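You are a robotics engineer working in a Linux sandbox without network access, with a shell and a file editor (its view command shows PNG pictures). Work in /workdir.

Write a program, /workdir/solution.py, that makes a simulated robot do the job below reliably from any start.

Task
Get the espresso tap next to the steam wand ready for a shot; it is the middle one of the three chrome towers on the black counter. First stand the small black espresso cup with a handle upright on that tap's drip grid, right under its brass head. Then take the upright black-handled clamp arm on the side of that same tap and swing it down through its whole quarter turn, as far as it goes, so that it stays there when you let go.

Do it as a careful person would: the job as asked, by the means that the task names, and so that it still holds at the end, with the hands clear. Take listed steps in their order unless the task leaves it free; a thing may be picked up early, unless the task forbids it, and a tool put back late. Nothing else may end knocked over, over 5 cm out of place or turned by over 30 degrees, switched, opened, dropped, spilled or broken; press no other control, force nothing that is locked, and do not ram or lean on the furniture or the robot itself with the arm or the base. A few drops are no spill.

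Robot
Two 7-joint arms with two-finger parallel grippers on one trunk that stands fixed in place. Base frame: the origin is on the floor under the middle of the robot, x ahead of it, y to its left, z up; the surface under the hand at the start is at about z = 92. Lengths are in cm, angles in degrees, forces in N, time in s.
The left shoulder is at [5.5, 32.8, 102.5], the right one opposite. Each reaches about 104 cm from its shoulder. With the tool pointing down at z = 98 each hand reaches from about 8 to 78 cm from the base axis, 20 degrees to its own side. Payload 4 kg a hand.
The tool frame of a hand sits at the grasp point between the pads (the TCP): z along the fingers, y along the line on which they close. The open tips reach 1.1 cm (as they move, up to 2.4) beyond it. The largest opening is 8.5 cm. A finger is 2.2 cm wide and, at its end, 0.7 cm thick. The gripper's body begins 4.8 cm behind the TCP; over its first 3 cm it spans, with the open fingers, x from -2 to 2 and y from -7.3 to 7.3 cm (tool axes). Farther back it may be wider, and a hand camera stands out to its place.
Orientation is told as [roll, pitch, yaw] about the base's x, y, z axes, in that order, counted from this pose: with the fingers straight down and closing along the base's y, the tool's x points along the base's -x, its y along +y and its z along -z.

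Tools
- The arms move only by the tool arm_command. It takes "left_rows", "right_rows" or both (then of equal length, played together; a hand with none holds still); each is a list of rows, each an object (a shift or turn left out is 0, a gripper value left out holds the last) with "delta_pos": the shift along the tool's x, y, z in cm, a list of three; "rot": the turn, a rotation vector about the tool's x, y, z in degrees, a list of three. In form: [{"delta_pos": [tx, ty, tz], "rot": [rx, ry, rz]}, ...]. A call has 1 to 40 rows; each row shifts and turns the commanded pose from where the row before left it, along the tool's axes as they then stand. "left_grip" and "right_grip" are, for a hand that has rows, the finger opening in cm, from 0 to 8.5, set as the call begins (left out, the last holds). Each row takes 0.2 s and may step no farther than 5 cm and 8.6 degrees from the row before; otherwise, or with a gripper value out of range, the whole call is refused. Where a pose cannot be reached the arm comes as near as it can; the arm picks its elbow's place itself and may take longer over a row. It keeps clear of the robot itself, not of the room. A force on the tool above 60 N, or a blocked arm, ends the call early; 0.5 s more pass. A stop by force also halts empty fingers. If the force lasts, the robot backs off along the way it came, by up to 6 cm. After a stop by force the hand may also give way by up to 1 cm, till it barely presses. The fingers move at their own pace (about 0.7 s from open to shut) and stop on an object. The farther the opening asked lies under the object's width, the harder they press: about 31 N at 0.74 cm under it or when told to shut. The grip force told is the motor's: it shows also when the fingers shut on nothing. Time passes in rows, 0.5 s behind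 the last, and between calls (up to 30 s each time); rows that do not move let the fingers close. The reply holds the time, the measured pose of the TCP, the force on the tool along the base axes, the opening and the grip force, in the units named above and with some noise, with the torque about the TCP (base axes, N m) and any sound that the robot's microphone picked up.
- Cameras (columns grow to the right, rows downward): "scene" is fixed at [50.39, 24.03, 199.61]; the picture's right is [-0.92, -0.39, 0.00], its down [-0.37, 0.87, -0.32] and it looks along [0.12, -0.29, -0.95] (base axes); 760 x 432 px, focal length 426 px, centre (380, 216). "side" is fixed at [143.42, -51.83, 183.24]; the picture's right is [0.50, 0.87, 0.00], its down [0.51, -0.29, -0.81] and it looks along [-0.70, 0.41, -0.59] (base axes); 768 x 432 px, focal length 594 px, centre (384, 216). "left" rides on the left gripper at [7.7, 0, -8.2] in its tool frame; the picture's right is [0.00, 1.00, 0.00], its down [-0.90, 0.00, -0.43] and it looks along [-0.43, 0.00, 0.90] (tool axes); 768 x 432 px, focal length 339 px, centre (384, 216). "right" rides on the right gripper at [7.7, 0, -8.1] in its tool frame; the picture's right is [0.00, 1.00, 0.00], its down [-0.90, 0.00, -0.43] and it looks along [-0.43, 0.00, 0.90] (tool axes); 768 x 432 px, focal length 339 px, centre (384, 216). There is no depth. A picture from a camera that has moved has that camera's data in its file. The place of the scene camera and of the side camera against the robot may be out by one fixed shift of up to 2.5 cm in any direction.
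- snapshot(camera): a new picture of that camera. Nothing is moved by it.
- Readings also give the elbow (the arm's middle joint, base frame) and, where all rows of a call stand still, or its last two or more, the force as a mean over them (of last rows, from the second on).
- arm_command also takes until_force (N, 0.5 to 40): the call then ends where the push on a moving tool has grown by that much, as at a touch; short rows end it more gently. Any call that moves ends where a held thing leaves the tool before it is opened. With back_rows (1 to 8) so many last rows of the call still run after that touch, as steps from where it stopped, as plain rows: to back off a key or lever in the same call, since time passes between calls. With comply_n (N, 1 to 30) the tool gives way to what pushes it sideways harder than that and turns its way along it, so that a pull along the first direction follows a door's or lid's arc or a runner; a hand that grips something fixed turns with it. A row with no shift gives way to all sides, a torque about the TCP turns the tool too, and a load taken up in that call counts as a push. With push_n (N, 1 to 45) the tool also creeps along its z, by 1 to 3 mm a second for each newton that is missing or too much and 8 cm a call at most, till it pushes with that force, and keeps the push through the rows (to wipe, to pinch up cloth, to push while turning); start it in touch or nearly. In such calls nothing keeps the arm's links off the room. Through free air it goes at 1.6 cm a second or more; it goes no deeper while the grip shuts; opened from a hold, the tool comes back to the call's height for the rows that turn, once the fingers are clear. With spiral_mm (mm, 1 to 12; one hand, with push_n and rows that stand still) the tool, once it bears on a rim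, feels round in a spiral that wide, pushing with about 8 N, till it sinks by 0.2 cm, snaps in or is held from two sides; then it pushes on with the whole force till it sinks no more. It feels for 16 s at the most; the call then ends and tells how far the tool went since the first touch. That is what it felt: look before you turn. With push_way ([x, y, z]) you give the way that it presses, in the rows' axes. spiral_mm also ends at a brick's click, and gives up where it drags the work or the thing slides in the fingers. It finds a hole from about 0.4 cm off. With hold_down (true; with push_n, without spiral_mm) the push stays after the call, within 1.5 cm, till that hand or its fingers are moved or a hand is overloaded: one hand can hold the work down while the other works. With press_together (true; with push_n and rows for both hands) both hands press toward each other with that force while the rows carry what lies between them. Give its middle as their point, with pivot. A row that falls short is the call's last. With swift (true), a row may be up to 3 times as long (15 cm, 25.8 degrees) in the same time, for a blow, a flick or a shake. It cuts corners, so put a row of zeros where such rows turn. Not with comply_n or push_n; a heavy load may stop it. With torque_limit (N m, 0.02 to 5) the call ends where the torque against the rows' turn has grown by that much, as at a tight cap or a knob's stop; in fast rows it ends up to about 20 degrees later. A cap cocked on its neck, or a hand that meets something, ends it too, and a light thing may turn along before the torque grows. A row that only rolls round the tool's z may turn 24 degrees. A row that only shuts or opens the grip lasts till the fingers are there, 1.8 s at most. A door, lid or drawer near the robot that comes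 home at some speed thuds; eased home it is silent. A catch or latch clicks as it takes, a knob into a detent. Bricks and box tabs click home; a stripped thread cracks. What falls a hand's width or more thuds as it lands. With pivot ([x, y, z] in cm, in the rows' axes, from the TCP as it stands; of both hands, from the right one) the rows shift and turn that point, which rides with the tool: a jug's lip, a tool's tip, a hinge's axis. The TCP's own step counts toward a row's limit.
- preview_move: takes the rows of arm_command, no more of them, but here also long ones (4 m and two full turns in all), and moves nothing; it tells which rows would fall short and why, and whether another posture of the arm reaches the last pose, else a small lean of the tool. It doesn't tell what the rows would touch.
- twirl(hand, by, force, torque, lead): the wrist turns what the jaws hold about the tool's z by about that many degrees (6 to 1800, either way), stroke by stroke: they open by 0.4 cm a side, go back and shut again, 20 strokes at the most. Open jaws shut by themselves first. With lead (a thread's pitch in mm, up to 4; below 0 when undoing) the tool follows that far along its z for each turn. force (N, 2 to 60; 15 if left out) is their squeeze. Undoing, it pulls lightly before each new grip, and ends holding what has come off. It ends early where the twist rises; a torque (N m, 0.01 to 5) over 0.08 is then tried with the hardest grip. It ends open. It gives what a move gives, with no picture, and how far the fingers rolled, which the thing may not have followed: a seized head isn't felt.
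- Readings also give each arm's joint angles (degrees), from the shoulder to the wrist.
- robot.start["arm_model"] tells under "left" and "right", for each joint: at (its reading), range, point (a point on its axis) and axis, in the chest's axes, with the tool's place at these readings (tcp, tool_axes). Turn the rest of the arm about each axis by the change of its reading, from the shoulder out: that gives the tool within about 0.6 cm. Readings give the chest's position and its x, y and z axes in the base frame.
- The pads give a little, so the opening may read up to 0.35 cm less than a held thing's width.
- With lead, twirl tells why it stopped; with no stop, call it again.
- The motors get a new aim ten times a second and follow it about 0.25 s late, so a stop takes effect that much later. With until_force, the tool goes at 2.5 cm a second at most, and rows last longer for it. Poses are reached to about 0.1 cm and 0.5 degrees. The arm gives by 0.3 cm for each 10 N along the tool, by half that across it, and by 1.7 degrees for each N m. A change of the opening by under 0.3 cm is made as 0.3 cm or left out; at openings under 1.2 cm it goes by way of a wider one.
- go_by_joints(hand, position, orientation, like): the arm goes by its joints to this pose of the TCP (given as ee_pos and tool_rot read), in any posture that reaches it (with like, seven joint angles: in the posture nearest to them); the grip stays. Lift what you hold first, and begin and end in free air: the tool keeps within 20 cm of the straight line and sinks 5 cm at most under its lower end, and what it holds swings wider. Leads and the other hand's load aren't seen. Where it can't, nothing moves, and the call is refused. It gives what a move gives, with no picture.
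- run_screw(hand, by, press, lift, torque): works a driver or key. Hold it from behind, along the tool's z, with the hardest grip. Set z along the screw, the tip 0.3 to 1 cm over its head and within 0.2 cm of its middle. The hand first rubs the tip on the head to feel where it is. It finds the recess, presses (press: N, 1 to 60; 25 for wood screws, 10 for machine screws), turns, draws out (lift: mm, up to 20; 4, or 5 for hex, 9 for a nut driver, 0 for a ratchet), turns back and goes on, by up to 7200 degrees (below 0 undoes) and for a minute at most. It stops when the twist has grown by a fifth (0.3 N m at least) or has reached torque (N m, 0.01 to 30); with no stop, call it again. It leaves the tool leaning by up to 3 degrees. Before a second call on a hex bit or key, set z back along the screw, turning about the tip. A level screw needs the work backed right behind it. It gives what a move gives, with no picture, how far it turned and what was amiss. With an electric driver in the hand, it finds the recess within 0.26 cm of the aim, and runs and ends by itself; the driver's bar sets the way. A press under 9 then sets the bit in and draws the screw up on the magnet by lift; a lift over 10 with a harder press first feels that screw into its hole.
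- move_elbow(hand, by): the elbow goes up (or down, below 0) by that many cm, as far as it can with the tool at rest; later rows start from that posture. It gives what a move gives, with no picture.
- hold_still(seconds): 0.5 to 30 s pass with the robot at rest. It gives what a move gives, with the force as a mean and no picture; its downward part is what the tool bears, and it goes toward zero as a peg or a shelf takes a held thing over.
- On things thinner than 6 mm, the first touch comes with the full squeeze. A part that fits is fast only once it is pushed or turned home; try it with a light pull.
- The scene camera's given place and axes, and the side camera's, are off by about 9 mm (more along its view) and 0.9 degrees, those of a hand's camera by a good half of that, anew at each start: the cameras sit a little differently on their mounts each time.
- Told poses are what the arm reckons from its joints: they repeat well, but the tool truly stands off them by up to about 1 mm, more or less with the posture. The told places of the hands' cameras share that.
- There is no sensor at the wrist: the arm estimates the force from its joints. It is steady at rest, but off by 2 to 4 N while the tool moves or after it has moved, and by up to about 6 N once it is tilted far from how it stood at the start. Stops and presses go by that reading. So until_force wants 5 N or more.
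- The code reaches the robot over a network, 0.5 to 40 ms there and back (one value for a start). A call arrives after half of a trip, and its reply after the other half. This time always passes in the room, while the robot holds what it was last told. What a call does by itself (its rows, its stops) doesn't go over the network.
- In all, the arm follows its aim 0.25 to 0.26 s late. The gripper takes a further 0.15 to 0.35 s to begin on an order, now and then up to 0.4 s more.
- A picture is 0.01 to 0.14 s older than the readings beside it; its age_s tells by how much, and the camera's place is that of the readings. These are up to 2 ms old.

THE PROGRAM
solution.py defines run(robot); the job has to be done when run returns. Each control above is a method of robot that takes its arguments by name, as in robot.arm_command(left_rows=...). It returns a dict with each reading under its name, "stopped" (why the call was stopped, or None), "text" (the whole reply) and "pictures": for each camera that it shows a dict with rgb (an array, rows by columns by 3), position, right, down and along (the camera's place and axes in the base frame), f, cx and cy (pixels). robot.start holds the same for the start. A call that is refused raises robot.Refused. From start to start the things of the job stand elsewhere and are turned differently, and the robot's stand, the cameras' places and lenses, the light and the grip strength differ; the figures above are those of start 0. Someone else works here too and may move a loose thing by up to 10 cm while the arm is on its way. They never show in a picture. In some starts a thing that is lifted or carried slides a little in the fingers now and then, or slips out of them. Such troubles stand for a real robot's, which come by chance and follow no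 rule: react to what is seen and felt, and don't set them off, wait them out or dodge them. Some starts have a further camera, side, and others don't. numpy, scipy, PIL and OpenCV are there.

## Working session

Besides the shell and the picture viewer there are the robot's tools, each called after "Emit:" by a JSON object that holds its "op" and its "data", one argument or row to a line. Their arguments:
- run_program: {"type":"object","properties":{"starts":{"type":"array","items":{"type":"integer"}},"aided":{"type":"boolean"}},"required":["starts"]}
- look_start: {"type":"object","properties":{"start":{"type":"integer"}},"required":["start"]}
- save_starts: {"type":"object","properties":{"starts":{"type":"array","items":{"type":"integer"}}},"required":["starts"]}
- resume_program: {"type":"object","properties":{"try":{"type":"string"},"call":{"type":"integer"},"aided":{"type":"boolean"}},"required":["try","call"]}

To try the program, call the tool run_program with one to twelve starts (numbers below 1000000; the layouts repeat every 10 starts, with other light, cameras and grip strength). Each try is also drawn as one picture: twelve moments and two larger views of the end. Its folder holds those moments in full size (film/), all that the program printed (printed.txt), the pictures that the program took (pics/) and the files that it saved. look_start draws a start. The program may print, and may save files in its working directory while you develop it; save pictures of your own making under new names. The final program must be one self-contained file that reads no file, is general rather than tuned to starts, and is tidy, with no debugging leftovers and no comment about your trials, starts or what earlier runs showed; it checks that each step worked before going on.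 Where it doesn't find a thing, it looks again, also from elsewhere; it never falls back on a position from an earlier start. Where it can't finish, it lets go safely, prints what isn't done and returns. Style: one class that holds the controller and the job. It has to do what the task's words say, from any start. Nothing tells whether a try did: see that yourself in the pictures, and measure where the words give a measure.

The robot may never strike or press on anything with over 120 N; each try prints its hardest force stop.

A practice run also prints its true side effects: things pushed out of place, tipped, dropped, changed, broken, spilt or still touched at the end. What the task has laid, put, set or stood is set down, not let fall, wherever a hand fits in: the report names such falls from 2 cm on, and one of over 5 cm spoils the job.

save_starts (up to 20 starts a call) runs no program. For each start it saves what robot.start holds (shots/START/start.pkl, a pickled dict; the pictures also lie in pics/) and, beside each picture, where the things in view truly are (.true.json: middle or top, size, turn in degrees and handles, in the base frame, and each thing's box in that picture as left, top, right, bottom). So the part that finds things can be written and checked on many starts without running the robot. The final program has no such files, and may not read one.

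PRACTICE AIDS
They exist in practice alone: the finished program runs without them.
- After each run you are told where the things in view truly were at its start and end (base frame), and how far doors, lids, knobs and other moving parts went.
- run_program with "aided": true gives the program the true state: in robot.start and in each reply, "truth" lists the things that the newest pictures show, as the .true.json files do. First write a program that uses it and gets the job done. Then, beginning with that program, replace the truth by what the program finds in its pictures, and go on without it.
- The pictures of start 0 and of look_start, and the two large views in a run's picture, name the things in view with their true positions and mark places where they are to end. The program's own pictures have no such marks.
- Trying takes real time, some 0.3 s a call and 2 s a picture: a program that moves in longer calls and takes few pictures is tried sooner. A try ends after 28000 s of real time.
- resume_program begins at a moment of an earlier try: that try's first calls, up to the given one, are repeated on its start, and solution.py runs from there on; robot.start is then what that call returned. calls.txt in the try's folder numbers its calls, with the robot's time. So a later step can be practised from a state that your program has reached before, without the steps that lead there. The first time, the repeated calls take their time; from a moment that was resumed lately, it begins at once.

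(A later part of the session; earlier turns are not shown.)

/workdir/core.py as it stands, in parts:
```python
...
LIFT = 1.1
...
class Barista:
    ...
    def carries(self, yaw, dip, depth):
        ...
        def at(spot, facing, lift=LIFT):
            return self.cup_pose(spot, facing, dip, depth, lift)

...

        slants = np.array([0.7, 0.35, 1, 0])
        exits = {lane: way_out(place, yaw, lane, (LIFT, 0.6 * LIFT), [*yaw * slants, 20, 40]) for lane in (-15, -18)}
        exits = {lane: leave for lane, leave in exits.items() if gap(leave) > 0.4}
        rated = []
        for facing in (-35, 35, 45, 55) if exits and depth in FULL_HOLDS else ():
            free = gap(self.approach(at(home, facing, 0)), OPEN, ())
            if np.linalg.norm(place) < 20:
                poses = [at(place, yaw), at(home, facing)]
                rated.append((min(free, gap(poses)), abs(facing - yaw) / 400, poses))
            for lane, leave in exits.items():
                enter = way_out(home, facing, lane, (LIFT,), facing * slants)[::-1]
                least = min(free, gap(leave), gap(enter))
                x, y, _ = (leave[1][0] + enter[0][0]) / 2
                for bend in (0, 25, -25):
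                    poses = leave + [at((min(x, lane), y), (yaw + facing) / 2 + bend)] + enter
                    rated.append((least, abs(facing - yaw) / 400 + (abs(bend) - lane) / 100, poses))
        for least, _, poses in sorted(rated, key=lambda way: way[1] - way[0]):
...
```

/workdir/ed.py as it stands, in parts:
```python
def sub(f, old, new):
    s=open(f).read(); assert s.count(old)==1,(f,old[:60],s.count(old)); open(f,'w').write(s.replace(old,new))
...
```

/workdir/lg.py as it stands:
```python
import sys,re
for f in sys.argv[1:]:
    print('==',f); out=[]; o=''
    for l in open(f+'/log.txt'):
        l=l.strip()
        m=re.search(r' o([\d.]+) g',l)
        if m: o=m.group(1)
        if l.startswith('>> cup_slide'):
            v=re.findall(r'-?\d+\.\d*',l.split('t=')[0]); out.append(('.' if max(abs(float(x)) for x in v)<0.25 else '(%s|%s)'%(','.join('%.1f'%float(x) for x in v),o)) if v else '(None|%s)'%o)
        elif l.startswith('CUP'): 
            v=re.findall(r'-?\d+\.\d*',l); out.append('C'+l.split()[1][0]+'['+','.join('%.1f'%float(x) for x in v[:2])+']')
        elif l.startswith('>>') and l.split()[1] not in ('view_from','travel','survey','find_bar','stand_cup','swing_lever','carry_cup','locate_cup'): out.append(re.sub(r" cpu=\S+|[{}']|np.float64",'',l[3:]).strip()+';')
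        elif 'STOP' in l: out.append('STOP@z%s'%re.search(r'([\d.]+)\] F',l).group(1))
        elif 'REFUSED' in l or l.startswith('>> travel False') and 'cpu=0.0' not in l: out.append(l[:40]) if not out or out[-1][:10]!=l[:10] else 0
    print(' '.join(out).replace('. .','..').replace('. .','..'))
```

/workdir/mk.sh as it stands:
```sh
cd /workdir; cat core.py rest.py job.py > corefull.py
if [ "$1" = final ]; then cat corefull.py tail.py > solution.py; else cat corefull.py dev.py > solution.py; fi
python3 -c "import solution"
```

```bash
cd /workdir && grep -E "^CUP|>> (cup_slide|take_cup|plan_cup|set_down)" runs/013_start6/log.txt | cut -c1-150 | tail -62; cat runs/013_start6/printed.txt | tail
```

```text
>> cup_slide [ 0.42 -0.13  0.12] t=107 cpu=0.0 
>> cup_slide [ 1.02 -0.16 -0.93] t=108 cpu=0.0 
>> set_down None t=112 cpu=0.0 
CUP True (array([-8.82, 37.74]), 126.0, 0.5) [([63.4, 70.1, 95.1], 127.0, 0)]
CUP True (array([-8.83, 37.72]), 126.0, 0.2) [([63.4, 70.1, 95.1], 127.0, 0)]
>> take_cup True t=116 cpu=0.5 
>> cup_slide [ 0.87 -0.06 -0.82] t=118 cpu=0.0 
>> set_down None t=122 cpu=0.0 
CUP True (array([-11.96,  38.37]), 120.0, 0.7) [([60.6, 70.8, 94.9], 127.0, 6)]
CUP True (array([-11.94,  38.36]), 120.0, 1.3) [([60.6, 70.8, 94.9], 127.0, 6)]
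>> take_cup True t=126 cpu=0.5 
>> cup_slide [0.01 0.12 0.29] t=128 cpu=0.0 
>> cup_slide [0.07 0.12 0.24] t=130 cpu=0.0 
>> cup_slide [0.04 0.17 0.28] t=132 cpu=0.0 
>> cup_slide [0.11 0.12 0.24] t=134 cpu=0.0 
>> cup_slide [0.03 0.14 0.31] t=135 cpu=0.0 
>> cup_slide [0.02 0.15 0.32] t=137 cpu=0.0 
>> cup_slide [0.06 0.09 0.26] t=139 cpu=0.0 
>> cup_slide [-0.03  0.14  0.37] t=140 cpu=0.0 
>> cup_slide [0.17 0.11 0.19] t=142 cpu=0.0 
>> cup_slide [0.05 0.11 0.27] t=144 cpu=0.0 
>> cup_slide [0.1  0.12 0.24] t=146 cpu=0.0 
>> cup_slide [0.12 0.09 0.24] t=148 cpu=0.0 
>> cup_slide [0.13 0.04 0.22] t=149 cpu=0.0 
>> cup_slide None t=151 cpu=0.0 
>> set_down None t=156 cpu=0.0 
CUP True (array([-12.18,   5.27]), 105.0, 0.7) [([60.6, 37.7, 94.9], 112.0, 5)]
CUP True (array([-12.16,   5.28]), 105.0, 0.8) [([60.6, 37.7, 94.9], 112.0, 5)]
>> take_cup True t=160 cpu=0.5 
>> cup_slide [0.13 0.06 0.17] t=162 cpu=0.0 
>> cup_slide [0.21 0.06 0.12] t=164 cpu=0.0 
>> cup_slide [ 0.23 -0.05  0.08] t=165 cpu=0.0 
>> cup_slide [0.24 0.03 0.15] t=167 cpu=0.0 
>> cup_slide [0.24 0.03 0.15] t=169 cpu=0.0 
>> set_down None t=174 cpu=0.0 
CUP True (array([ 0.83, -0.26]), 117.0, 0.7) [([73.3, 32.3, 95.1], 116.0, 0)]
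>> plan_cup {'yaw': -30, 'hold': (9, 0.2)} t=178 cpu=0.4 
CUP True (array([ 0.83, -0.27]), 117.0, 1.5) [([73.3, 32.3, 95.1], 116.0, 0)]
CUP True (array([ 0.82, -0.25]), 117.0, 2.9) [([73.3, 32.3, 95.1], 116.0, 0)]
CUP False (array([ 0.82, -0.25]), 117.0, 2.9) [([73.3, 32.3, 95.1], 116.0, 0)]
>> take_cup True t=191 cpu=0.6 
>> cup_slide [ 0.29 -0.13  0.09] t=192 cpu=0.0 
>> cup_slide [ 0.33 -0.09  0.03] t=194 cpu=0.0 
>> cup_slide [ 0.24 -0.1   0.08] t=196 cpu=0.0 
>> cup_slide [ 0.15 -0.07  0.26] t=197 cpu=0.0 
>> cup_slide [ 0.19 -0.11  0.57] t=199 cpu=0.0 
>> cup_slide [ 0.27 -0.15  0.45] t=200 cpu=0.0 
>> cup_slide [ 0.24 -0.12  0.51] t=202 cpu=0.0 
>> cup_slide [ 0.25 -0.09  0.41] t=203 cpu=0.0 
>> cup_slide [ 0.28 -0.17  0.52] t=203 cpu=0.0 
>> cup_slide [0.15 0.11 0.63] t=205 cpu=0.0 
>> cup_slide [ 0.24 -0.14  0.54] t=207 cpu=0.0 
>> cup_slide [ 0.19 -0.12  0.66] t=209 cpu=0.0 
>> cup_slide [ 0.34 -0.14  0.41] t=210 cpu=0.0 
>> cup_slide None t=213 cpu=0.0 
>> set_down None t=218 cpu=0.0 
CUP True (array([-2.15,  0.31]), 108.0, 1.8) [([70.5, 33.0, 95.1], 107.0, 0)]
CUP True (array([-2.14,  0.28]), 108.0, 1.9) [([70.5, 33.0, 95.1], 107.0, 0)]
>> take_cup True t=223 cpu=0.5 
>> cup_slide [0. 0. 0.] t=225 cpu=0.0 
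>> set_down None t=230 cpu=0.0 
CUP True (array([ 0.39, -0.37]), 111.0, 1.0) [([73.0, 32.2, 95.1], 111.0, 0)]
Not done: swinging the clamp arm down; making sure that the cup still stands there. Reason: trial ends here.
```

View /workdir/runs/013_start6/film.png

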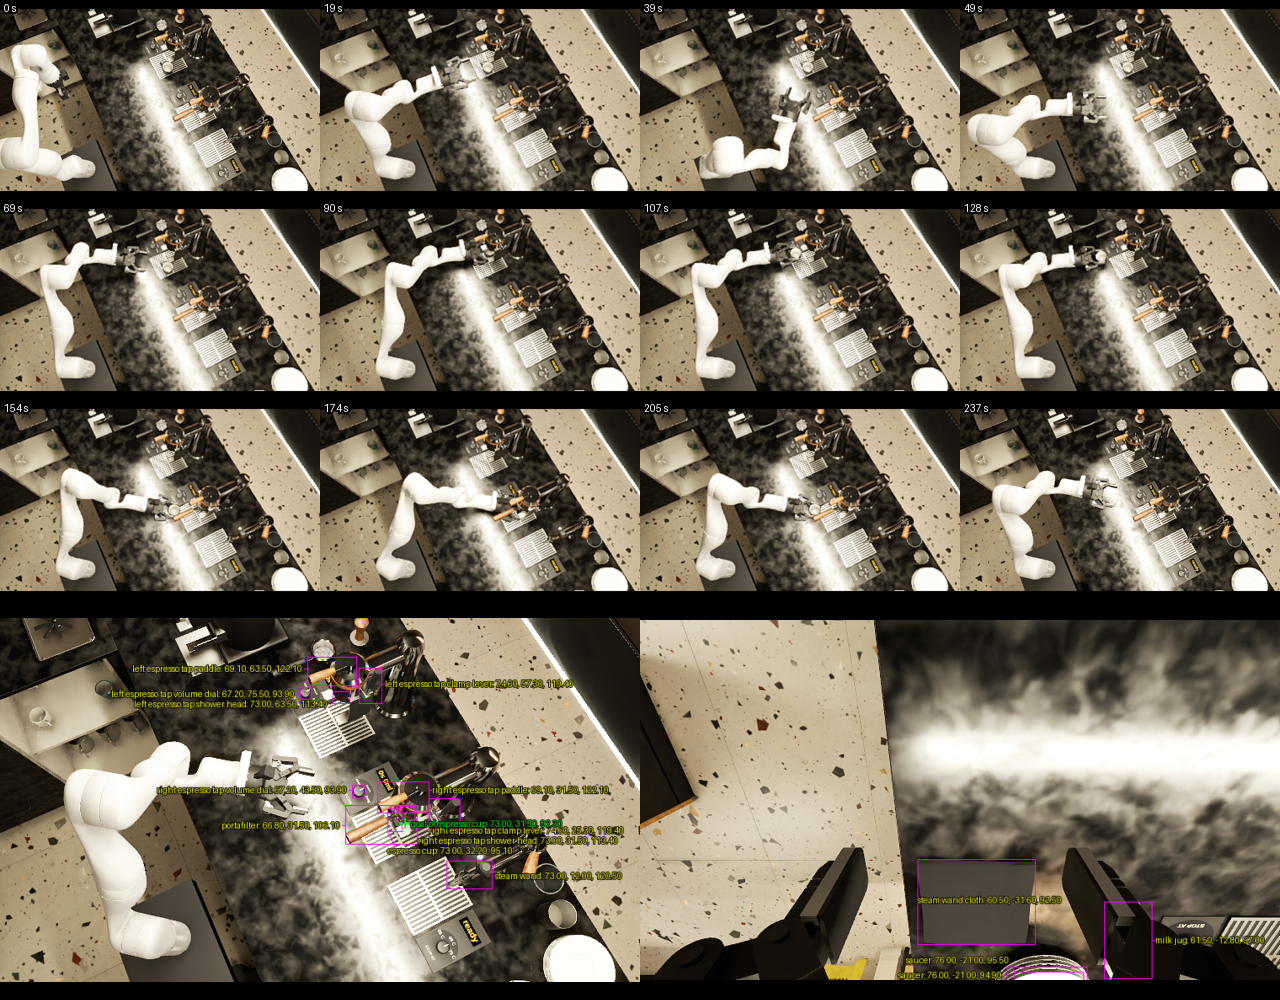

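```bash
cd /workdir && cat ed.py && python3 - <<'E'
from ed import *
sub('core.py','''                poses = [at(place, yaw), at(home, facing)]
''','''                poses = max(([at(place, yaw, lift), at(home, facing)] for lift in (LIFT, 0.6 * LIFT)), key=gap)
''')
E
sh mk.sh && export OMP_NUM_THREADS=1 OPENBLAS_NUM_THREADS=1 && nproc && (timeout 500 python3 sim.py 0 12 0.05 1 | tail -15)
```

```text
def sub(f, old, new):
    s=open(f).read(); assert s.count(old)==1,(f,old[:60],s.count(old)); open(f,'w').write(s.replace(old,new))
def cut(f, a, b, new):
    s=open(f).read(); i=s.index(a); j=s.index(b,i) if b else len(s); open(f,'w').write(s[:i]+new+s[j:])
1
11 l to [ 5.8 43.1] h-142 end [-0. -0.] slides 3 calls 108 hops 28 gap -0.18 [] cpu 5 
12 of 12
```

Emit:
{"op": "run_program", "data": {
  "starts": [30,31,32,33,34,35]
}}

```text
start 30: the program ran to its end; ended at 168 s after 121 calls; force stops 0; side effects: none; picture: runs/014_start30/film.png
truly, at the start (base frame, cm): espresso cup middle [73.1, 28.4, 95.1], turned -107.0 degrees; right espresso tap drip tray top [73.0, -8.5, 92.3], turned -90.0 degrees; right espresso tap clamp lever middle [74.6, -14.7, 119.4], turned to 0.0 degrees (shut 0.0, open 85.0); portafilter middle [46.2, 45.0, 93.6], turned -90.0 degrees; hand tamper middle [64.4, 45.5, 96.5], turned 90.0 degrees; left espresso tap paddle middle [69.1, 23.5, 122.1], turned to 0.0 degrees (shut 0.0, open 50.0); espresso grinder hopper gate middle [54.1, 62.0, 124.0], slid to 0.0 (shut 0.0, open 3.0); milk jug middle [61.5, -52.8, 97.0], turned -140.0 degrees; left espresso tap volume dial middle [67.2, 35.5, 93.9], turned to 60.0 degrees (shut 0.0, open 120.0); steam tower stop at dial middle [67.2, -40.0, 93.9], turned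 to 60.0 degrees (shut 0.0, open 120.0); steam wand middle [73.0, -28.0, 120.5], slid to 0.0 (shut 0.0, open 9.8); left espresso tap shower head middle [73.0, 23.5, 113.4], slid to 0.0 (shut 0.0, open 2.7); left espresso tap clamp lever middle [74.6, 17.3, 119.4], turned to 0.0 degrees (shut 0.0, open 85.0); right espresso tap paddle middle [69.1, -8.5, 122.1], turned to 0.0 degrees (shut 0.0, open 50.0); portafilter middle [66.8, -8.5, 106.1], turned -90.0 degrees; right espresso tap shower head middle [73.0, -8.5, 113.4], slid to 0.0 (shut 0.0, open 2.7)
truly, at the end (base frame, cm): espresso cup middle [72.4, -9.4, 95.1], turned -113.0 degrees; right espresso tap drip tray top [73.0, -8.5, 92.3], turned -90.0 degrees; right espresso tap clamp lever middle [71.1, -14.7, 117.4], turned to 85.0 degrees (shut 0.0, open 85.0); portafilter middle [66.8, -8.5, 106.1], turned -90.0 degrees; right espresso tap shower head middle [73.0, -8.5, 110.7], slid to 2.72 (shut 0.0, open 2.7); right espresso tap paddle middle [69.1, -8.5, 122.1], turned to 0.0 degrees (shut 0.0, open 50.0); steam wand middle [73.0, -28.0, 120.5], slid to 0.0 (shut 0.0, open 9.8); portafilter middle [46.2, 45.0, 93.6], turned -90.0 degrees; right espresso tap volume dial middle [67.2, 3.5, 93.9], turned to 60.0 degrees (shut 0.0, open 120.0); steam tower stop at dial middle [67.2, -40.0, 93.9], turned to 60.0 degrees (shut 0.0, open 120.0); hand tamper middle [64.4, 45.5, 96.5], turned 90.0 degrees; left espresso tap paddle middle [69.1, 23.5, 122.1], turned to 0.0 degrees (shut 0.0, open 50.0); espresso grinder hopper gate middle [54.1, 62.0, 124.0], slid to 0.0 (shut 0.0, open 3.0); steam tower valve middle [86.6, -30.0, 121.0], turned to 0.0 degrees (shut 0.0, open 45.0); left espresso tap volume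 dial middle [67.2, 35.5, 93.9], turned to 60.0 degrees (shut 0.0, open 120.0); left espresso tap shower head middle [73.0, 23.5, 113.4], slid to 0.0 (shut 0.0, open 2.7)
truly, parts that move: right espresso tap clamp lever turns from 0 (shut) to 85 (open) degrees: 0 at the start, 0 to 85 on the way, 85 at the end; left espresso tap paddle turns from 0 (shut) to 50 (open) degrees: 0 at the start, 0 to 0 on the way, 0 at the end; espresso grinder hopper gate slides from 0 (shut) to 30 (open) mm: 0 at the start, 0 to 0 on the way, 0 at the end; left espresso tap volume dial turns from 0 (shut) to 120 (open) degrees: 60 at the start, 60 to 60 on the way, 60 at the end; steam tower stop at dial turns from 0 (shut) to 120 (open) degrees: 60 at the start, 60 to 60 on the way, 60 at the end; steam wand slides from 0 (shut) to 98 (open) mm: 0 at the start, 0 to 0 on the way, 0 at the end; left espresso tap shower head slides from 0 (shut) to 27 (open) mm: 0 at the start, 0 to 0 on the way, 0 at the end; left espresso tap clamp lever turns from 0 (shut) to 85 (open) degrees: 0 at the start, 0 to 0 on the way, 0 at the end
Done: the cup stands under the head and the clamp arm is down.

start 31: the program ran to its end; ended at 177 s after 114 calls; force stops 0; side effects: none; picture: runs/014_start31/film.png
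truly, at the start (base frame, cm): espresso cup middle [72.9, 58.7, 95.1], turned -142.0 degrees; right espresso tap drip tray top [73.0, 21.5, 92.3], turned -90.0 degrees; right espresso tap clamp lever middle [74.6, 15.3, 119.4], turned to 0.0 degrees (shut 0.0, open 85.0); steam wand cloth middle [60.5, -41.6, 92.5], its own corners [[67.6, -33.8, 92.3], [67.2, -34.0, 92.9], [67.1, -49.1, 92.8], [67.4, -48.9, 92.3]], 57% lying open; milk jug middle [61.5, -22.8, 97.0], turned -140.0 degrees; portafilter middle [41.5, 75.0, 93.6], turned -90.0 degrees; steam tower stop at dial middle [67.2, -10.0, 93.9], turned to 60.0 degrees (shut 0.0, open 120.0); saucer middle [76.0, -31.0, 95.5], turned 101.0 degrees; hand tamper middle [59.7, 75.5, 96.5], turned 90.0 degrees; saucer middle [76.0, -31.0, 94.9], turned 65.0 degrees; saucer middle [76.0, -31.0, 94.2], turned 92.0 degrees; saucer middle [76.0, -31.0, 93.6], turned 111.0 degrees; saucer middle [76.0, -31.0, 93.0], turned 67.0 degrees
truly, at the end (base frame, cm): espresso cup middle [71.9, 22.0, 95.1], turned 163.0 degrees; right espresso tap drip tray top [73.0, 21.5, 92.3], turned -90.0 degrees; right espresso tap clamp lever middle [71.1, 15.3, 117.4], turned to 85.0 degrees (shut 0.0, open 85.0); portafilter middle [66.8, 21.5, 106.1], turned -90.0 degrees; right espresso tap shower head middle [73.0, 21.5, 110.7], slid to 2.72 (shut 0.0, open 2.7); right espresso tap volume dial middle [67.2, 33.5, 93.9], turned to 60.0 degrees (shut 0.0, open 120.0); right espresso tap paddle middle [69.1, 21.5, 122.1], turned to 0.0 degrees (shut 0.0, open 50.0); steam tower stop at dial middle [67.2, -10.0, 93.9], turned to 60.0 degrees (shut 0.0, open 120.0); steam wand middle [73.0, 2.0, 120.5], slid to 0.0 (shut 0.0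, open 9.8); top bar tool drawer middle [48.5, 6.0, 73.9], slid to 0.0 (shut 0.0, open 40.6); steam wand cloth middle [60.5, -41.6, 92.5], its own corners [[67.6, -33.8, 92.3], [67.2, -34.0, 92.9], [67.1, -49.1, 92.8], [67.4, -48.9, 92.3]], 57% lying open; milk jug middle [61.5, -22.8, 97.0], turned -140.0 degrees; steam tower valve middle [86.6, 0.0, 121.0], turned to 0.0 degrees (shut 0.0, open 45.0); left espresso tap clamp lever middle [74.6, 47.3, 119.4], turned to 0.0 degrees (shut 0.0, open 85.0); saucer middle [76.0, -31.0, 95.5], turned 101.0 degrees; saucer middle [76.0, -31.0, 94.9], turned 65.0 degrees
truly, parts that move: right espresso tap clamp lever turns from 0 (shut) to 85 (open) degrees: 0 at the start, 0 to 85 on the way, 85 at the end; steam tower stop at dial turns from 0 (shut) to 120 (open) degrees: 60 at the start, 60 to 60 on the way, 60 at the end; left espresso tap paddle turns from 0 (shut) to 50 (open) degrees: 0 at the start, 0 to 0 on the way, 0 at the end; left espresso tap shower head slides from 0 (shut) to 27 (open) mm: 0 at the start, 0 to 0 on the way, 0 at the end; left espresso tap clamp lever turns from 0 (shut) to 85 (open) degrees: 0 at the start, 0 to 0 on the way, 0 at the end; right espresso tap paddle turns from 0 (shut) to 50 (open) degrees: 0 at the start, 0 to 0 on the way, 0 at the end; left espresso tap volume dial turns from 0 (shut) to 120 (open) degrees: 60 at the start, 60 to 60 on the way, 60 at the end; right espresso tap volume dial turns from 0 (shut) to 120 (open) degrees: 60 at the start, 60 to 60 on the way, 60 at the end
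Done: the cup stands under the head and the clamp arm is down.

start 32: the program ran to its end; ended at 179 s after 123 calls; force stops 0; side effects: none; picture: runs/014_start32/film.png
truly, at the start (base frame, cm): espresso cup middle [77.7, 10.8, 95.1], turned 27.0 degrees; right espresso tap drip tray top [78.0, -23.5, 92.3], turned -90.0 degrees; right espresso tap clamp lever middle [79.6, -29.7, 119.4], turned to 0.0 degrees (shut 0.0, open 85.0); portafilter middle [40.6, 30.0, 93.6], turned -90.0 degrees; hand tamper middle [58.8, 30.5, 96.5], turned 90.0 degrees; knock drawer middle [48.8, 39.4, 78.2], slid to 0.0 (shut 0.0, open 31.2); right espresso tap paddle middle [74.1, -23.5, 122.1], turned to 0.0 degrees (shut 0.0, open 50.0); portafilter middle [71.8, -23.5, 106.1], turned -90.0 degrees; left espresso tap volume dial middle [72.2, 20.5, 93.9], turned to 60.0 degrees (shut 0.0, open 120.0); right espresso tap shower head middle [78.0, -23.5, 113.4], slid to 0.0 (shut 0.0, open 2.7); steam wand middle [78.0, -43.0, 120.5], slid to 0.0 (shut 0.0, open 9.8); top bar tool drawer middle [53.5, -39.0, 73.9], slid to 0.0 (shut 0.0, open 40.6)
truly, at the end (base frame, cm): espresso cup middle [78.8, -22.8, 95.1], turned 40.0 degrees; right espresso tap drip tray top [78.0, -23.5, 92.3], turned -90.0 degrees; right espresso tap clamp lever middle [76.1, -29.7, 117.4], turned to 85.0 degrees (shut 0.0, open 85.0); portafilter middle [71.8, -23.5, 106.1], turned -90.0 degrees; right espresso tap shower head middle [78.0, -23.5, 110.7], slid to 2.72 (shut 0.0, open 2.7); portafilter middle [40.6, 30.0, 93.6], turned -90.0 degrees; right espresso tap volume dial middle [72.2, -11.5, 93.9], turned to 60.0 degrees (shut 0.0, open 120.0);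 right espresso tap paddle middle [74.1, -23.5, 122.1], turned to 0.0 degrees (shut 0.0, open 50.0); steam tower stop at dial middle [72.2, -55.0, 93.9], turned to 60.0 degrees (shut 0.0, open 120.0); steam wand middle [78.0, -43.0, 120.5], slid to 0.0 (shut 0.0, open 9.8); hand tamper middle [58.8, 30.5, 96.5], turned 90.0 degrees; milk jug middle [66.5, -67.8, 97.0], turned -140.0 degrees; knock drawer middle [48.8, 39.4, 78.2], slid to 0.0 (shut 0.0, open 31.2); steam tower valve middle [91.6, -45.0, 121.0], turned to 0.0 degrees (shut 0.0, open 45.0); left espresso tap volume dial middle [72.2, 20.5, 93.9], turned to 60.0 degrees (shut 0.0, open 120.0); left espresso tap clamp lever middle [79.6, 2.3, 119.4], turned to 0.0 degrees (shut 0.0, open 85.0)
truly, parts that move: right espresso tap clamp lever turns from 0 (shut) to 85 (open) degrees: 0 at the start, 0 to 85 on the way, 85 at the end; knock drawer slides from 0 (shut) to 312 (open) mm: 0 at the start, 0 to 0 on the way, 0 at the end; right espresso tap paddle turns from 0 (shut) to 50 (open) degrees: 0 at the start, 0 to 0 on the way, 0 at the end; left espresso tap volume dial turns from 0 (shut) to 120 (open) degrees: 60 at the start, 60 to 60 on the way, 60 at the end; right espresso tap shower head slides from 0 (shut) to 27 (open) mm: 0 at the start, 0 to 27.2 on the way, 27.2 at the end; steam wand slides from 0 (shut) to 98 (open) mm: 0 at the start, 0 to 0 on the way, 0 at the end; top bar tool drawer slides from 0 (shut) to 406 (open) mm: 0 at the start, 0 to 0 on the way, 0 at the end; right espresso tap volume dial turns from 0 (shut) to 120 (open) degrees: 60 at the start, 60 to 60 on the way, 60 at the end
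Done: the cup stands under the head and the clamp arm is down.

start 33: the program ran to its end; ended at 171 s after 118 calls; force stops 0; side effects: none; picture: runs/014_start33/film.png
truly, at the start (base frame, cm): espresso cup middle [74.2, 43.8, 95.1], turned 74.0 degrees; right espresso tap drip tray top [78.0, 6.5, 92.3], turned -90.0 degrees; right espresso tap clamp lever middle [79.6, 0.3, 119.4], turned to 0.0 degrees (shut 0.0, open 85.0); milk jug middle [66.5, -37.8, 97.0], turned -140.0 degrees; left espresso tap paddle middle [74.1, 38.5, 122.1], turned to 0.0 degrees (shut 0.0, open 50.0); steam tower stop at dial middle [72.2, -25.0, 93.9], turned to 60.0 degrees (shut 0.0, open 120.0); left espresso tap shower head middle [78.0, 38.5, 113.4], slid to 0.0 (shut 0.0, open 2.7); steam wand cloth middle [65.5, -56.6, 92.5], its own corners [[72.6, -48.8, 92.3], [72.2, -49.0, 92.9], [72.1, -64.1, 92.8], [72.4, -63.9, 92.3]], 57% lying open; espresso grinder double dose key middle [50.6, 73.5, 111.5], slid to -0.0 (shut 0.0, open 0.4); right espresso tap volume dial middle [72.2, 18.5, 93.9], turned to 60.0 degrees (shut 0.0, open 120.0); left espresso tap clamp lever middle [79.6, 32.3, 119.4], turned to 0.0 degrees (shut 0.0, open 85.0); left espresso tap volume dial middle [72.2, 50.5, 93.9], turned to 60.0 degrees (shut 0.0, open 120.0)
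truly, at the end (base frame, cm): espresso cup middle [78.2, 7.4, 95.1], turned 75.0 degrees; right espresso tap drip tray top [78.0, 6.5, 92.3], turned -90.0 degrees; right espresso tap clamp lever middle [76.1, 0.3, 117.4], turned to 85.0 degrees (shut 0.0, open 85.0); portafilter middle [71.8, 6.5, 106.1], turned -90.0 degrees; right espresso tap shower head middle [78.0, 6.5, 110.7], slid to 2.72 (shut 0.0, open 2.7); right espresso tap volume dial middle [72.2, 18.5, 93.9], turned to 60.0 degrees (shut 0.0, open 120.0); right espresso tap paddle middle [74.1, 6.5, 122.1], turned to 0.0 degrees (shut 0.0, open 50.0); steam tower stop at dial middle [72.2, -25.0, 93.9], turned to 60.0 degrees (shut 0.0, open 120.0); steam wand middle [78.0, -13.0, 120.5], slid to 0.0 (shut 0.0, open 9.8); top bar tool drawer middle [53.5, -9.0, 73.9], slid to 0.0 (shut 0.0, open 40.6); milk jug middle [66.5, -37.8, 97.0], turned -140.0 degrees; left espresso tap paddle middle [74.1, 38.5, 122.1], turned to 0.0 degrees (shut 0.0, open 50.0); steam tower valve middle [91.6, -15.0, 121.0], turned to 0.0 degrees (shut 0.0, open 45.0); left espresso tap shower head middle [78.0, 38.5, 113.4], slid to 0.0 (shut 0.0, open 2.7); espresso grinder double dose key middle [50.6, 73.5, 111.5], slid to -0.0 (shut 0.0, open 0.4); left espresso tap clamp lever middle [79.6, 32.3, 119.4], turned to 0.0 degrees (shut 0.0, open 85.0)
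truly, parts that move: right espresso tap clamp lever turns from 0 (shut) to 85 (open) degrees: 0 at the start, 0 to 85 on the way, 85 at the end; left espresso tap paddle turns from 0 (shut) to 50 (open) degrees: 0 at the start, 0 to 0 on the way, 0 at the end; steam tower stop at dial turns from 0 (shut) to 120 (open) degrees: 60 at the start, 60 to 60 on the way, 60 at the end; left espresso tap shower head slides from 0 (shut) to 27 (open) mm: 0 at the start, 0 to 0 on the way, 0 at the end; espresso grinder double dose key slides from 0 (shut) to 4 (open) mm: -0 at the start, -0 to -0 on the way, -0 at the end; right espresso tap volume dial turns from 0 (shut) to 120 (open) degrees: 60 at the start, 60 to 60 on the way, 60 at the end; left espresso tap clamp lever turns from 0 (shut) to 85 (open) degrees: 0 at the start, 0 to 0 on the way, 0 at the end; left espresso tap volume dial turns from 0 (shut) to 120 (open) degrees: 60 at the start, 60 to 60 on the way, 60 at the end
Done: the cup stands under the head and the clamp arm is down.

start 34: the program ran to its end; ended at 190 s after 123 calls; force stops 0; side effects: none; picture: runs/014_start34/film.png
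truly, at the start (base frame, cm): espresso cup middle [63.9, 11.8, 95.1], turned 173.0 degrees; right espresso tap drip tray top [68.0, -23.5, 92.3], turned -90.0 degrees; right espresso tap clamp lever middle [69.6, -29.7, 119.4], turned to 0.0 degrees (shut 0.0, open 85.0); espresso grinder double dose key middle [40.6, 43.5, 111.5], slid to -0.0 (shut 0.0, open 0.4); espresso grinder single dose key middle [40.6, 50.5, 111.5], slid to -0.0 (shut 0.0, open 0.4); portafilter middle [51.5, 30.0, 93.6], turned -90.0 degrees; right espresso tap paddle middle [64.1, -23.5, 122.1], turned to 0.0 degrees (shut 0.0, open 50.0); portafilter middle [61.8, -23.5, 106.1], turned -90.0 degrees; right espresso tap shower head middle [68.0, -23.5, 113.4], slid to 0.0 (shut 0.0, open 2.7); steam wand middle [68.0, -43.0, 120.5], slid to 0.0 (shut 0.0, open 9.8); left espresso tap volume dial middle [62.2, 20.5, 93.9], turned to 60.0 degrees (shut 0.0, open 120.0); hand tamper middle [69.7, 30.5, 96.5], turned 90.0 degrees; left espresso tap paddle middle [64.1, 8.5, 122.1], turned to 0.0 degrees (shut 0.0, open 50.0); steam tower stop at dial middle [62.2, -55.0, 93.9], turned to 60.0 degrees (shut 0.0, open 120.0); right espresso tap volume dial middle [62.2, -11.5, 93.9], turned to 60.0 degrees (shut 0.0, open 120.0); left espresso tap shower head middle [68.0, 8.5, 113.4], slid to 0.0 (shut 0.0, open 2.7)
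truly, at the end (base frame, cm): espresso cup middle [67.8, -22.7, 95.1], turned 110.0 degrees; right espresso tap drip tray top [68.0, -23.5, 92.3], turned -90.0 degrees; right espresso tap clamp lever middle [66.1, -29.7, 117.4], turned to 85.0 degrees (shut 0.0, open 85.0); espresso grinder double dose key middle [40.6, 43.5, 111.5], slid to -0.0 (shut 0.0, open 0.4); espresso grinder single dose key middle [40.6, 50.5, 111.5], slid to -0.0 (shut 0.0, open 0.4); portafilter middle [61.8, -23.5, 106.1], turned -90.0 degrees; right espresso tap shower head middle [68.0, -23.5, 110.7], slid to 2.72 (shut 0.0, open 2.7); steam tower stop at dial middle [62.2, -55.0, 93.9], turned to 60.0 degrees (shut 0.0, open 120.0); right espresso tap paddle middle [64.1, -23.5, 122.1], turned to 0.0 degrees (shut 0.0, open 50.0); steam wand middle [68.0, -43.0, 120.5], slid to 0.0 (shut 0.0, open 9.8); right espresso tap volume dial middle [62.2, -11.5, 93.9], turned to 60.0 degrees (shut 0.0, open 120.0); portafilter middle [51.5, 30.0, 93.6], turned -90.0 degrees; milk jug middle [56.5, -67.8, 97.0], turned -140.0 degrees; left espresso tap volume dial middle [62.2, 20.5, 93.9], turned to 60.0 degrees (shut 0.0, open 120.0); steam tower valve middle [81.6, -45.0, 121.0], turned to 0.0 degrees (shut 0.0, open 45.0); hand tamper middle [69.7, 30.5, 96.5], turned 90.0 degrees
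truly, parts that move: right espresso tap clamp lever turns from 0 (shut) to 85 (open) degrees: 0 at the start, 0 to 85 on the way, 85 at the end; espresso grinder double dose key slides from 0 (shut) to 4 (open) mm: -0 at the start, -0 to -0 on the way, -0 at the end; espresso grinder single dose key slides from 0 (shut) to 4 (open) mm: -0 at the start, -0 to -0 on the way, -0 at the end; right espresso tap paddle turns from 0 (shut) to 50 (open) degrees: 0 at the start, 0 to 0 on the way, 0 at the end; right espresso tap shower head slides from 0 (shut) to 27 (open) mm: 0 at the start, 0 to 27.2 on the way, 27.2 at the end; steam wand slides from 0 (shut) to 98 (open) mm: 0 at the start, 0 to 0 on the way, 0 at the end; left espresso tap volume dial turns from 0 (shut) to 120 (open) degrees: 60 at the start, 60 to 60 on the way, 60 at the end; left espresso tap paddle turns from 0 (shut) to 50 (open) degrees: 0 at the start, 0 to 0 on the way, 0 at the end
Done: the cup stands under the head and the clamp arm is down.

start 35: the program ran to its end; ended at 181 s after 118 calls; force stops 0; side effects: none; picture: runs/014_start35/film.png
truly, at the start (base frame, cm): espresso cup middle [71.1, 79.2, 95.1], turned 4.0 degrees; right espresso tap drip tray top [68.0, 46.5, 92.3], turned -90.0 degrees; right espresso tap clamp lever middle [69.6, 40.3, 119.4], turned to 0.0 degrees (shut 0.0, open 85.0); steam wand cloth middle [55.5, -16.6, 92.5], its own corners [[62.6, -8.8, 92.3], [62.2, -9.0, 92.9], [62.1, -24.1, 92.8], [62.4, -23.9, 92.3]], 57% lying open
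truly, at the end (base frame, cm): espresso cup middle [68.9, 45.8, 95.1], turned -41.0 degrees; right espresso tap drip tray top [68.0, 46.5, 92.3], turned -90.0 degrees; right espresso tap clamp lever middle [66.1, 40.3, 117.4], turned to 85.0 degrees (shut 0.0, open 85.0); portafilter middle [61.8, 46.5, 106.1], turned -90.0 degrees; right espresso tap shower head middle [68.0, 46.5, 110.7], slid to 2.72 (shut 0.0, open 2.7); right espresso tap paddle middle [64.1, 46.5, 122.1], turned to 0.0 degrees (shut 0.0, open 50.0); steam wand middle [68.0, 27.0, 120.5], slid to 0.0 (shut 0.0, open 9.8); steam tower stop at dial middle [62.2, 15.0, 93.9], turned to 60.0 degrees (shut 0.0, open 120.0); right espresso tap volume dial middle [62.2, 58.5, 93.9], turned to 60.0 degrees (shut 0.0, open 120.0); steam wand cloth middle [55.5, -16.6, 92.5], its own corners [[62.6, -8.8, 92.3], [62.2, -9.0, 92.9], [62.1, -24.1, 92.8], [62.4, -23.9, 92.3]], 57% lying open; top bar tool drawer middle [43.5, 31.0, 73.9], slid to 0.0 (shut 0.0, open 40.6); steam tower valve middle [81.6, 25.0, 121.0], turned to 0.0 degrees (shut 0.0, open 45.0); milk jug middle [56.5, 2.2, 97.0], turned -140.0 degrees; left espresso tap clamp lever middle [69.6, 72.3, 119.4], turned to 0.0 degrees (shut 0.0, open 85.0); glass middle [91.0, 18.0, 96.5], turned 90.0 degrees
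truly, parts that move: right espresso tap clamp lever turns from 0 (shut) to 85 (open) degrees: 0 at the start, 0 to 85 on the way, 85 at the end; knock drawer slides from 0 (shut) to 312 (open) mm: 0 at the start, 0 to 0 on the way, 0 at the end; left espresso tap volume dial turns from 0 (shut) to 120 (open) degrees: 60 at the start, 60 to 60 on the way, 60 at the end; left espresso tap paddle turns from 0 (shut) to 50 (open) degrees: 0 at the start, 0 to 0 on the way, 0 at the end; left espresso tap shower head slides from 0 (shut) to 27 (open) mm: 0 at the start, 0 to 0 on the way, 0 at the end; right espresso tap volume dial turns from 0 (shut) to 120 (open) degrees: 60 at the start, 60 to 60 on the way, 60 at the end; left espresso tap clamp lever turns from 0 (shut) to 85 (open) degrees: 0 at the start, 0 to 0 on the way, 0 at the end; right espresso tap paddle turns from 0 (shut) to 50 (open) degrees: 0 at the start, 0 to 0 on the way, 0 at the end
Done: the cup stands under the head and the clamp arm is down.
```

```bash
cd /workdir && python3 lg.py runs/014_start*; for s in 30 31 32 33 34 35; do grep ^look runs/014_start$s/log.txt | sed -n '3p;$p'; done
```

```text
== runs/014_start30
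CT[0.4,38.0] CT[0.5,38.0] CT[0.4,38.1] CT[0.3,38.0] plan_cup yaw: 40, hold: (9, 0.2) t=40; CT[0.6,38.0] CT[-0.7,34.0] take_cup False t=48; CT[-0.9,34.0] plan_cup yaw: 35, hold: (9, 0.2) t=51; CT[-0.9,34.0] CT[-0.7,34.0] CT[-0.7,34.0] take_cup True t=64; (0.3,0.1,0.1|6.24) ............. (0.3,0.2,0.1|6.21) (0.3,0.2,0.1|6.21) ....... (0.2,0.1,0.1|6.21) (0.3,0.1,0.1|6.21) (0.3,0.1,0.1|6.21) STOP@z96.87 set_down None t=111; CT[-0.1,0.2] plan_lever hold: (35, 40, 0.7) t=114 lever 0.0; take_lever True t=136 lever 0.0; pull_lever True t=148 lever 84.5; take_lever True t=159 lever 84.5; CT[-0.1,0.2]
== runs/014_start31
CT[0.8,37.9] CT[0.7,37.9] CF[0.7,37.9] CT[0.8,37.9] plan_cup yaw: 20, hold: (9, 0.6) t=59; CT[0.8,38.0] CT[0.9,37.9] CT[0.9,37.9] take_cup True t=73; ...................... STOP@z96.65 set_down None t=116; CT[0.1,0.1] plan_lever hold: (35, 30, 0.55) t=120 lever 0.0; take_lever True t=144 lever 0.0; pull_lever True t=156 lever 83.4; take_lever True t=168 lever 83.4; CT[-0.1,0.2]
== runs/014_start32
CT[-1.2,33.8] CT[-1.4,33.8] CT[-1.2,34.0] CT[-1.5,33.8] plan_cup yaw: 20, hold: (9, 0.2) t=49; CT[-1.5,33.8] CT[-1.2,33.8] CT[-1.2,33.8] take_cup True t=62; .. (None|6.25) STOP@z97.99 set_down None t=71; CT[-9.9,31.6] CT[-9.9,31.6] take_cup True t=76; ...................... STOP@z96.65 set_down None t=121; CT[-0.1,0.0] plan_lever hold: (35, 40, 0.7) t=124 lever 0.0; take_lever True t=143 lever 0.0; pull_lever True t=157 lever 84.6; take_lever True t=170 lever 84.6; CT[-0.2,-0.0]
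== runs/014_start33
CT[-4.1,36.3] CF[-4.1,36.3] CF[-4.1,36.3] CT[-4.1,36.2] plan_cup yaw: 55, hold: (9, 0.2) t=38; CT[-4.1,36.2] CT[-4.1,36.2] CT[-4.0,36.2] take_cup True t=52; ........................... set_down None t=104; CT[-0.2,-0.2] plan_lever hold: (25, 40, 0.4) t=107 lever 0.0; take_lever True t=129 lever 0.0; pull_lever True t=142 lever 84.9; take_lever True t=155 lever 84.9; CT[-0.3,-0.1]
== runs/014_start34
CT[-3.1,35.2] CT[-3.2,35.2] CT[-3.0,35.3] CT[-3.2,35.2] plan_cup yaw: 30, hold: (9, 0.2) t=46; CT[-3.2,35.1] CT[-3.0,35.2] CT[-3.0,35.2] take_cup True t=60; (0.1,-0.1,0.4|6.15) (0.1,0.2,0.3|6.15) .. (0.0,0.1,0.3|6.15) . (-0.0,-0.1,0.3|6.15) (0.0,-0.1,0.4|6.15) . (0.1,0.1,0.3|6.15) . (0.3,-0.0,0.1|6.15) .. (0.2,-0.2,0.3|6.03) (0.2,-0.2,0.3|6.03) (0.2,-0.1,0.3|6.03) (0.2,-0.2,0.3|6.03) (0.3,-0.2,0.3|6.03) (-0.1,-0.1,0.5|6.03) (-0.1,-0.1,0.5|6.03) STOP@z96.71 set_down None t=101; CT[0.2,-0.8] plan_cup yaw: -35, hold: (9, 0.2) t=104; CT[0.2,-0.8] CT[0.2,-0.8] CT[0.1,-0.9] take_cup True t=117; . STOP@z96.92 set_down None t=123; CT[0.2,-0.3] plan_lever hold: (35, 40, 0.7) t=126 lever 0.0; take_lever True t=154 lever 0.0; pull_lever True t=168 lever 84.4; take_lever True t=181 lever 84.4; CT[0.3,-0.2]
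== runs/014_start35
CT[2.0,32.6] CT[2.2,32.6] CT[2.1,32.7] CT[2.0,32.6] plan_cup yaw: 10, hold: (9, 0.2) t=49; CT[2.0,32.6] CT[2.1,32.6] CT[2.1,32.6] take_cup True t=64; (None|6.19) STOP@z96.74 set_down None t=70; CT[-0.3,32.3] take_cup True t=73; ...................... STOP@z96.76 set_down None t=114; CT[0.0,0.0] plan_lever hold: (35, 40, 0.55) t=118 lever 0.0; take_lever True t=145 lever 0.0; pull_lever True t=158 lever 84.4; take_lever True t=172 lever 84.4; CT[-0.1,0.0]
look right ok 13 bar [73.07 -8.51 92.26  0.41] mount [ 0.62  0.01 -0.65 -0.34  0.23  0.42]
look right ok 16 bar [73.04 -8.55 92.38  0.08] mount [ 0.5  -0.08 -0.64 -0.33  0.42  0.64]
look left ok 16 bar [73.09 21.51 92.23 -0.26] mount [ 0.02 -0.12 -1.39  0.08  0.18 -0.16]
look left ok 17 bar [73.2  21.49 92.25 -0.  ] mount [ 0.22 -0.1  -1.37  0.1  -0.04 -0.34]
look right ok 14 bar [ 77.96 -23.54  92.23  -0.29] mount [-0.55 -0.06 -1.56 -0.32 -0.47  0.13]
look right ok 18 bar [ 78.09 -23.52  92.29   0.02] mount [-0.39 -0.1  -1.56 -0.32 -0.73 -0.03]
look right ok 24 bar [77.96  6.42 92.35 -0.15] mount [ 0.04  0.21  0.59  0.53  0.14 -0.2 ]
look right ok 16 bar [78.02  6.45 92.48 -0.07] mount [ 0.08  0.16  0.62  0.57  0.05 -0.15]
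look right ok 14 bar [ 67.84 -23.44  92.32  -0.53] mount [ 0.21  0.19  0.08  0.66 -0.21  0.42]
look right ok 12 bar [ 68.01 -23.39  92.37   0.01] mount [ 0.49  0.22  0.11  0.78 -0.6   0.07]
look left ok 10 bar [68.09 46.53 92.36  0.17] mount [-0.38  0.7   0.13 -0.03  0.06 -0.37]
look left ok 13 bar [68.07 46.56 92.34  0.06] mount [-0.5   0.75  0.18 -0.01  0.14 -0.3 ]
```

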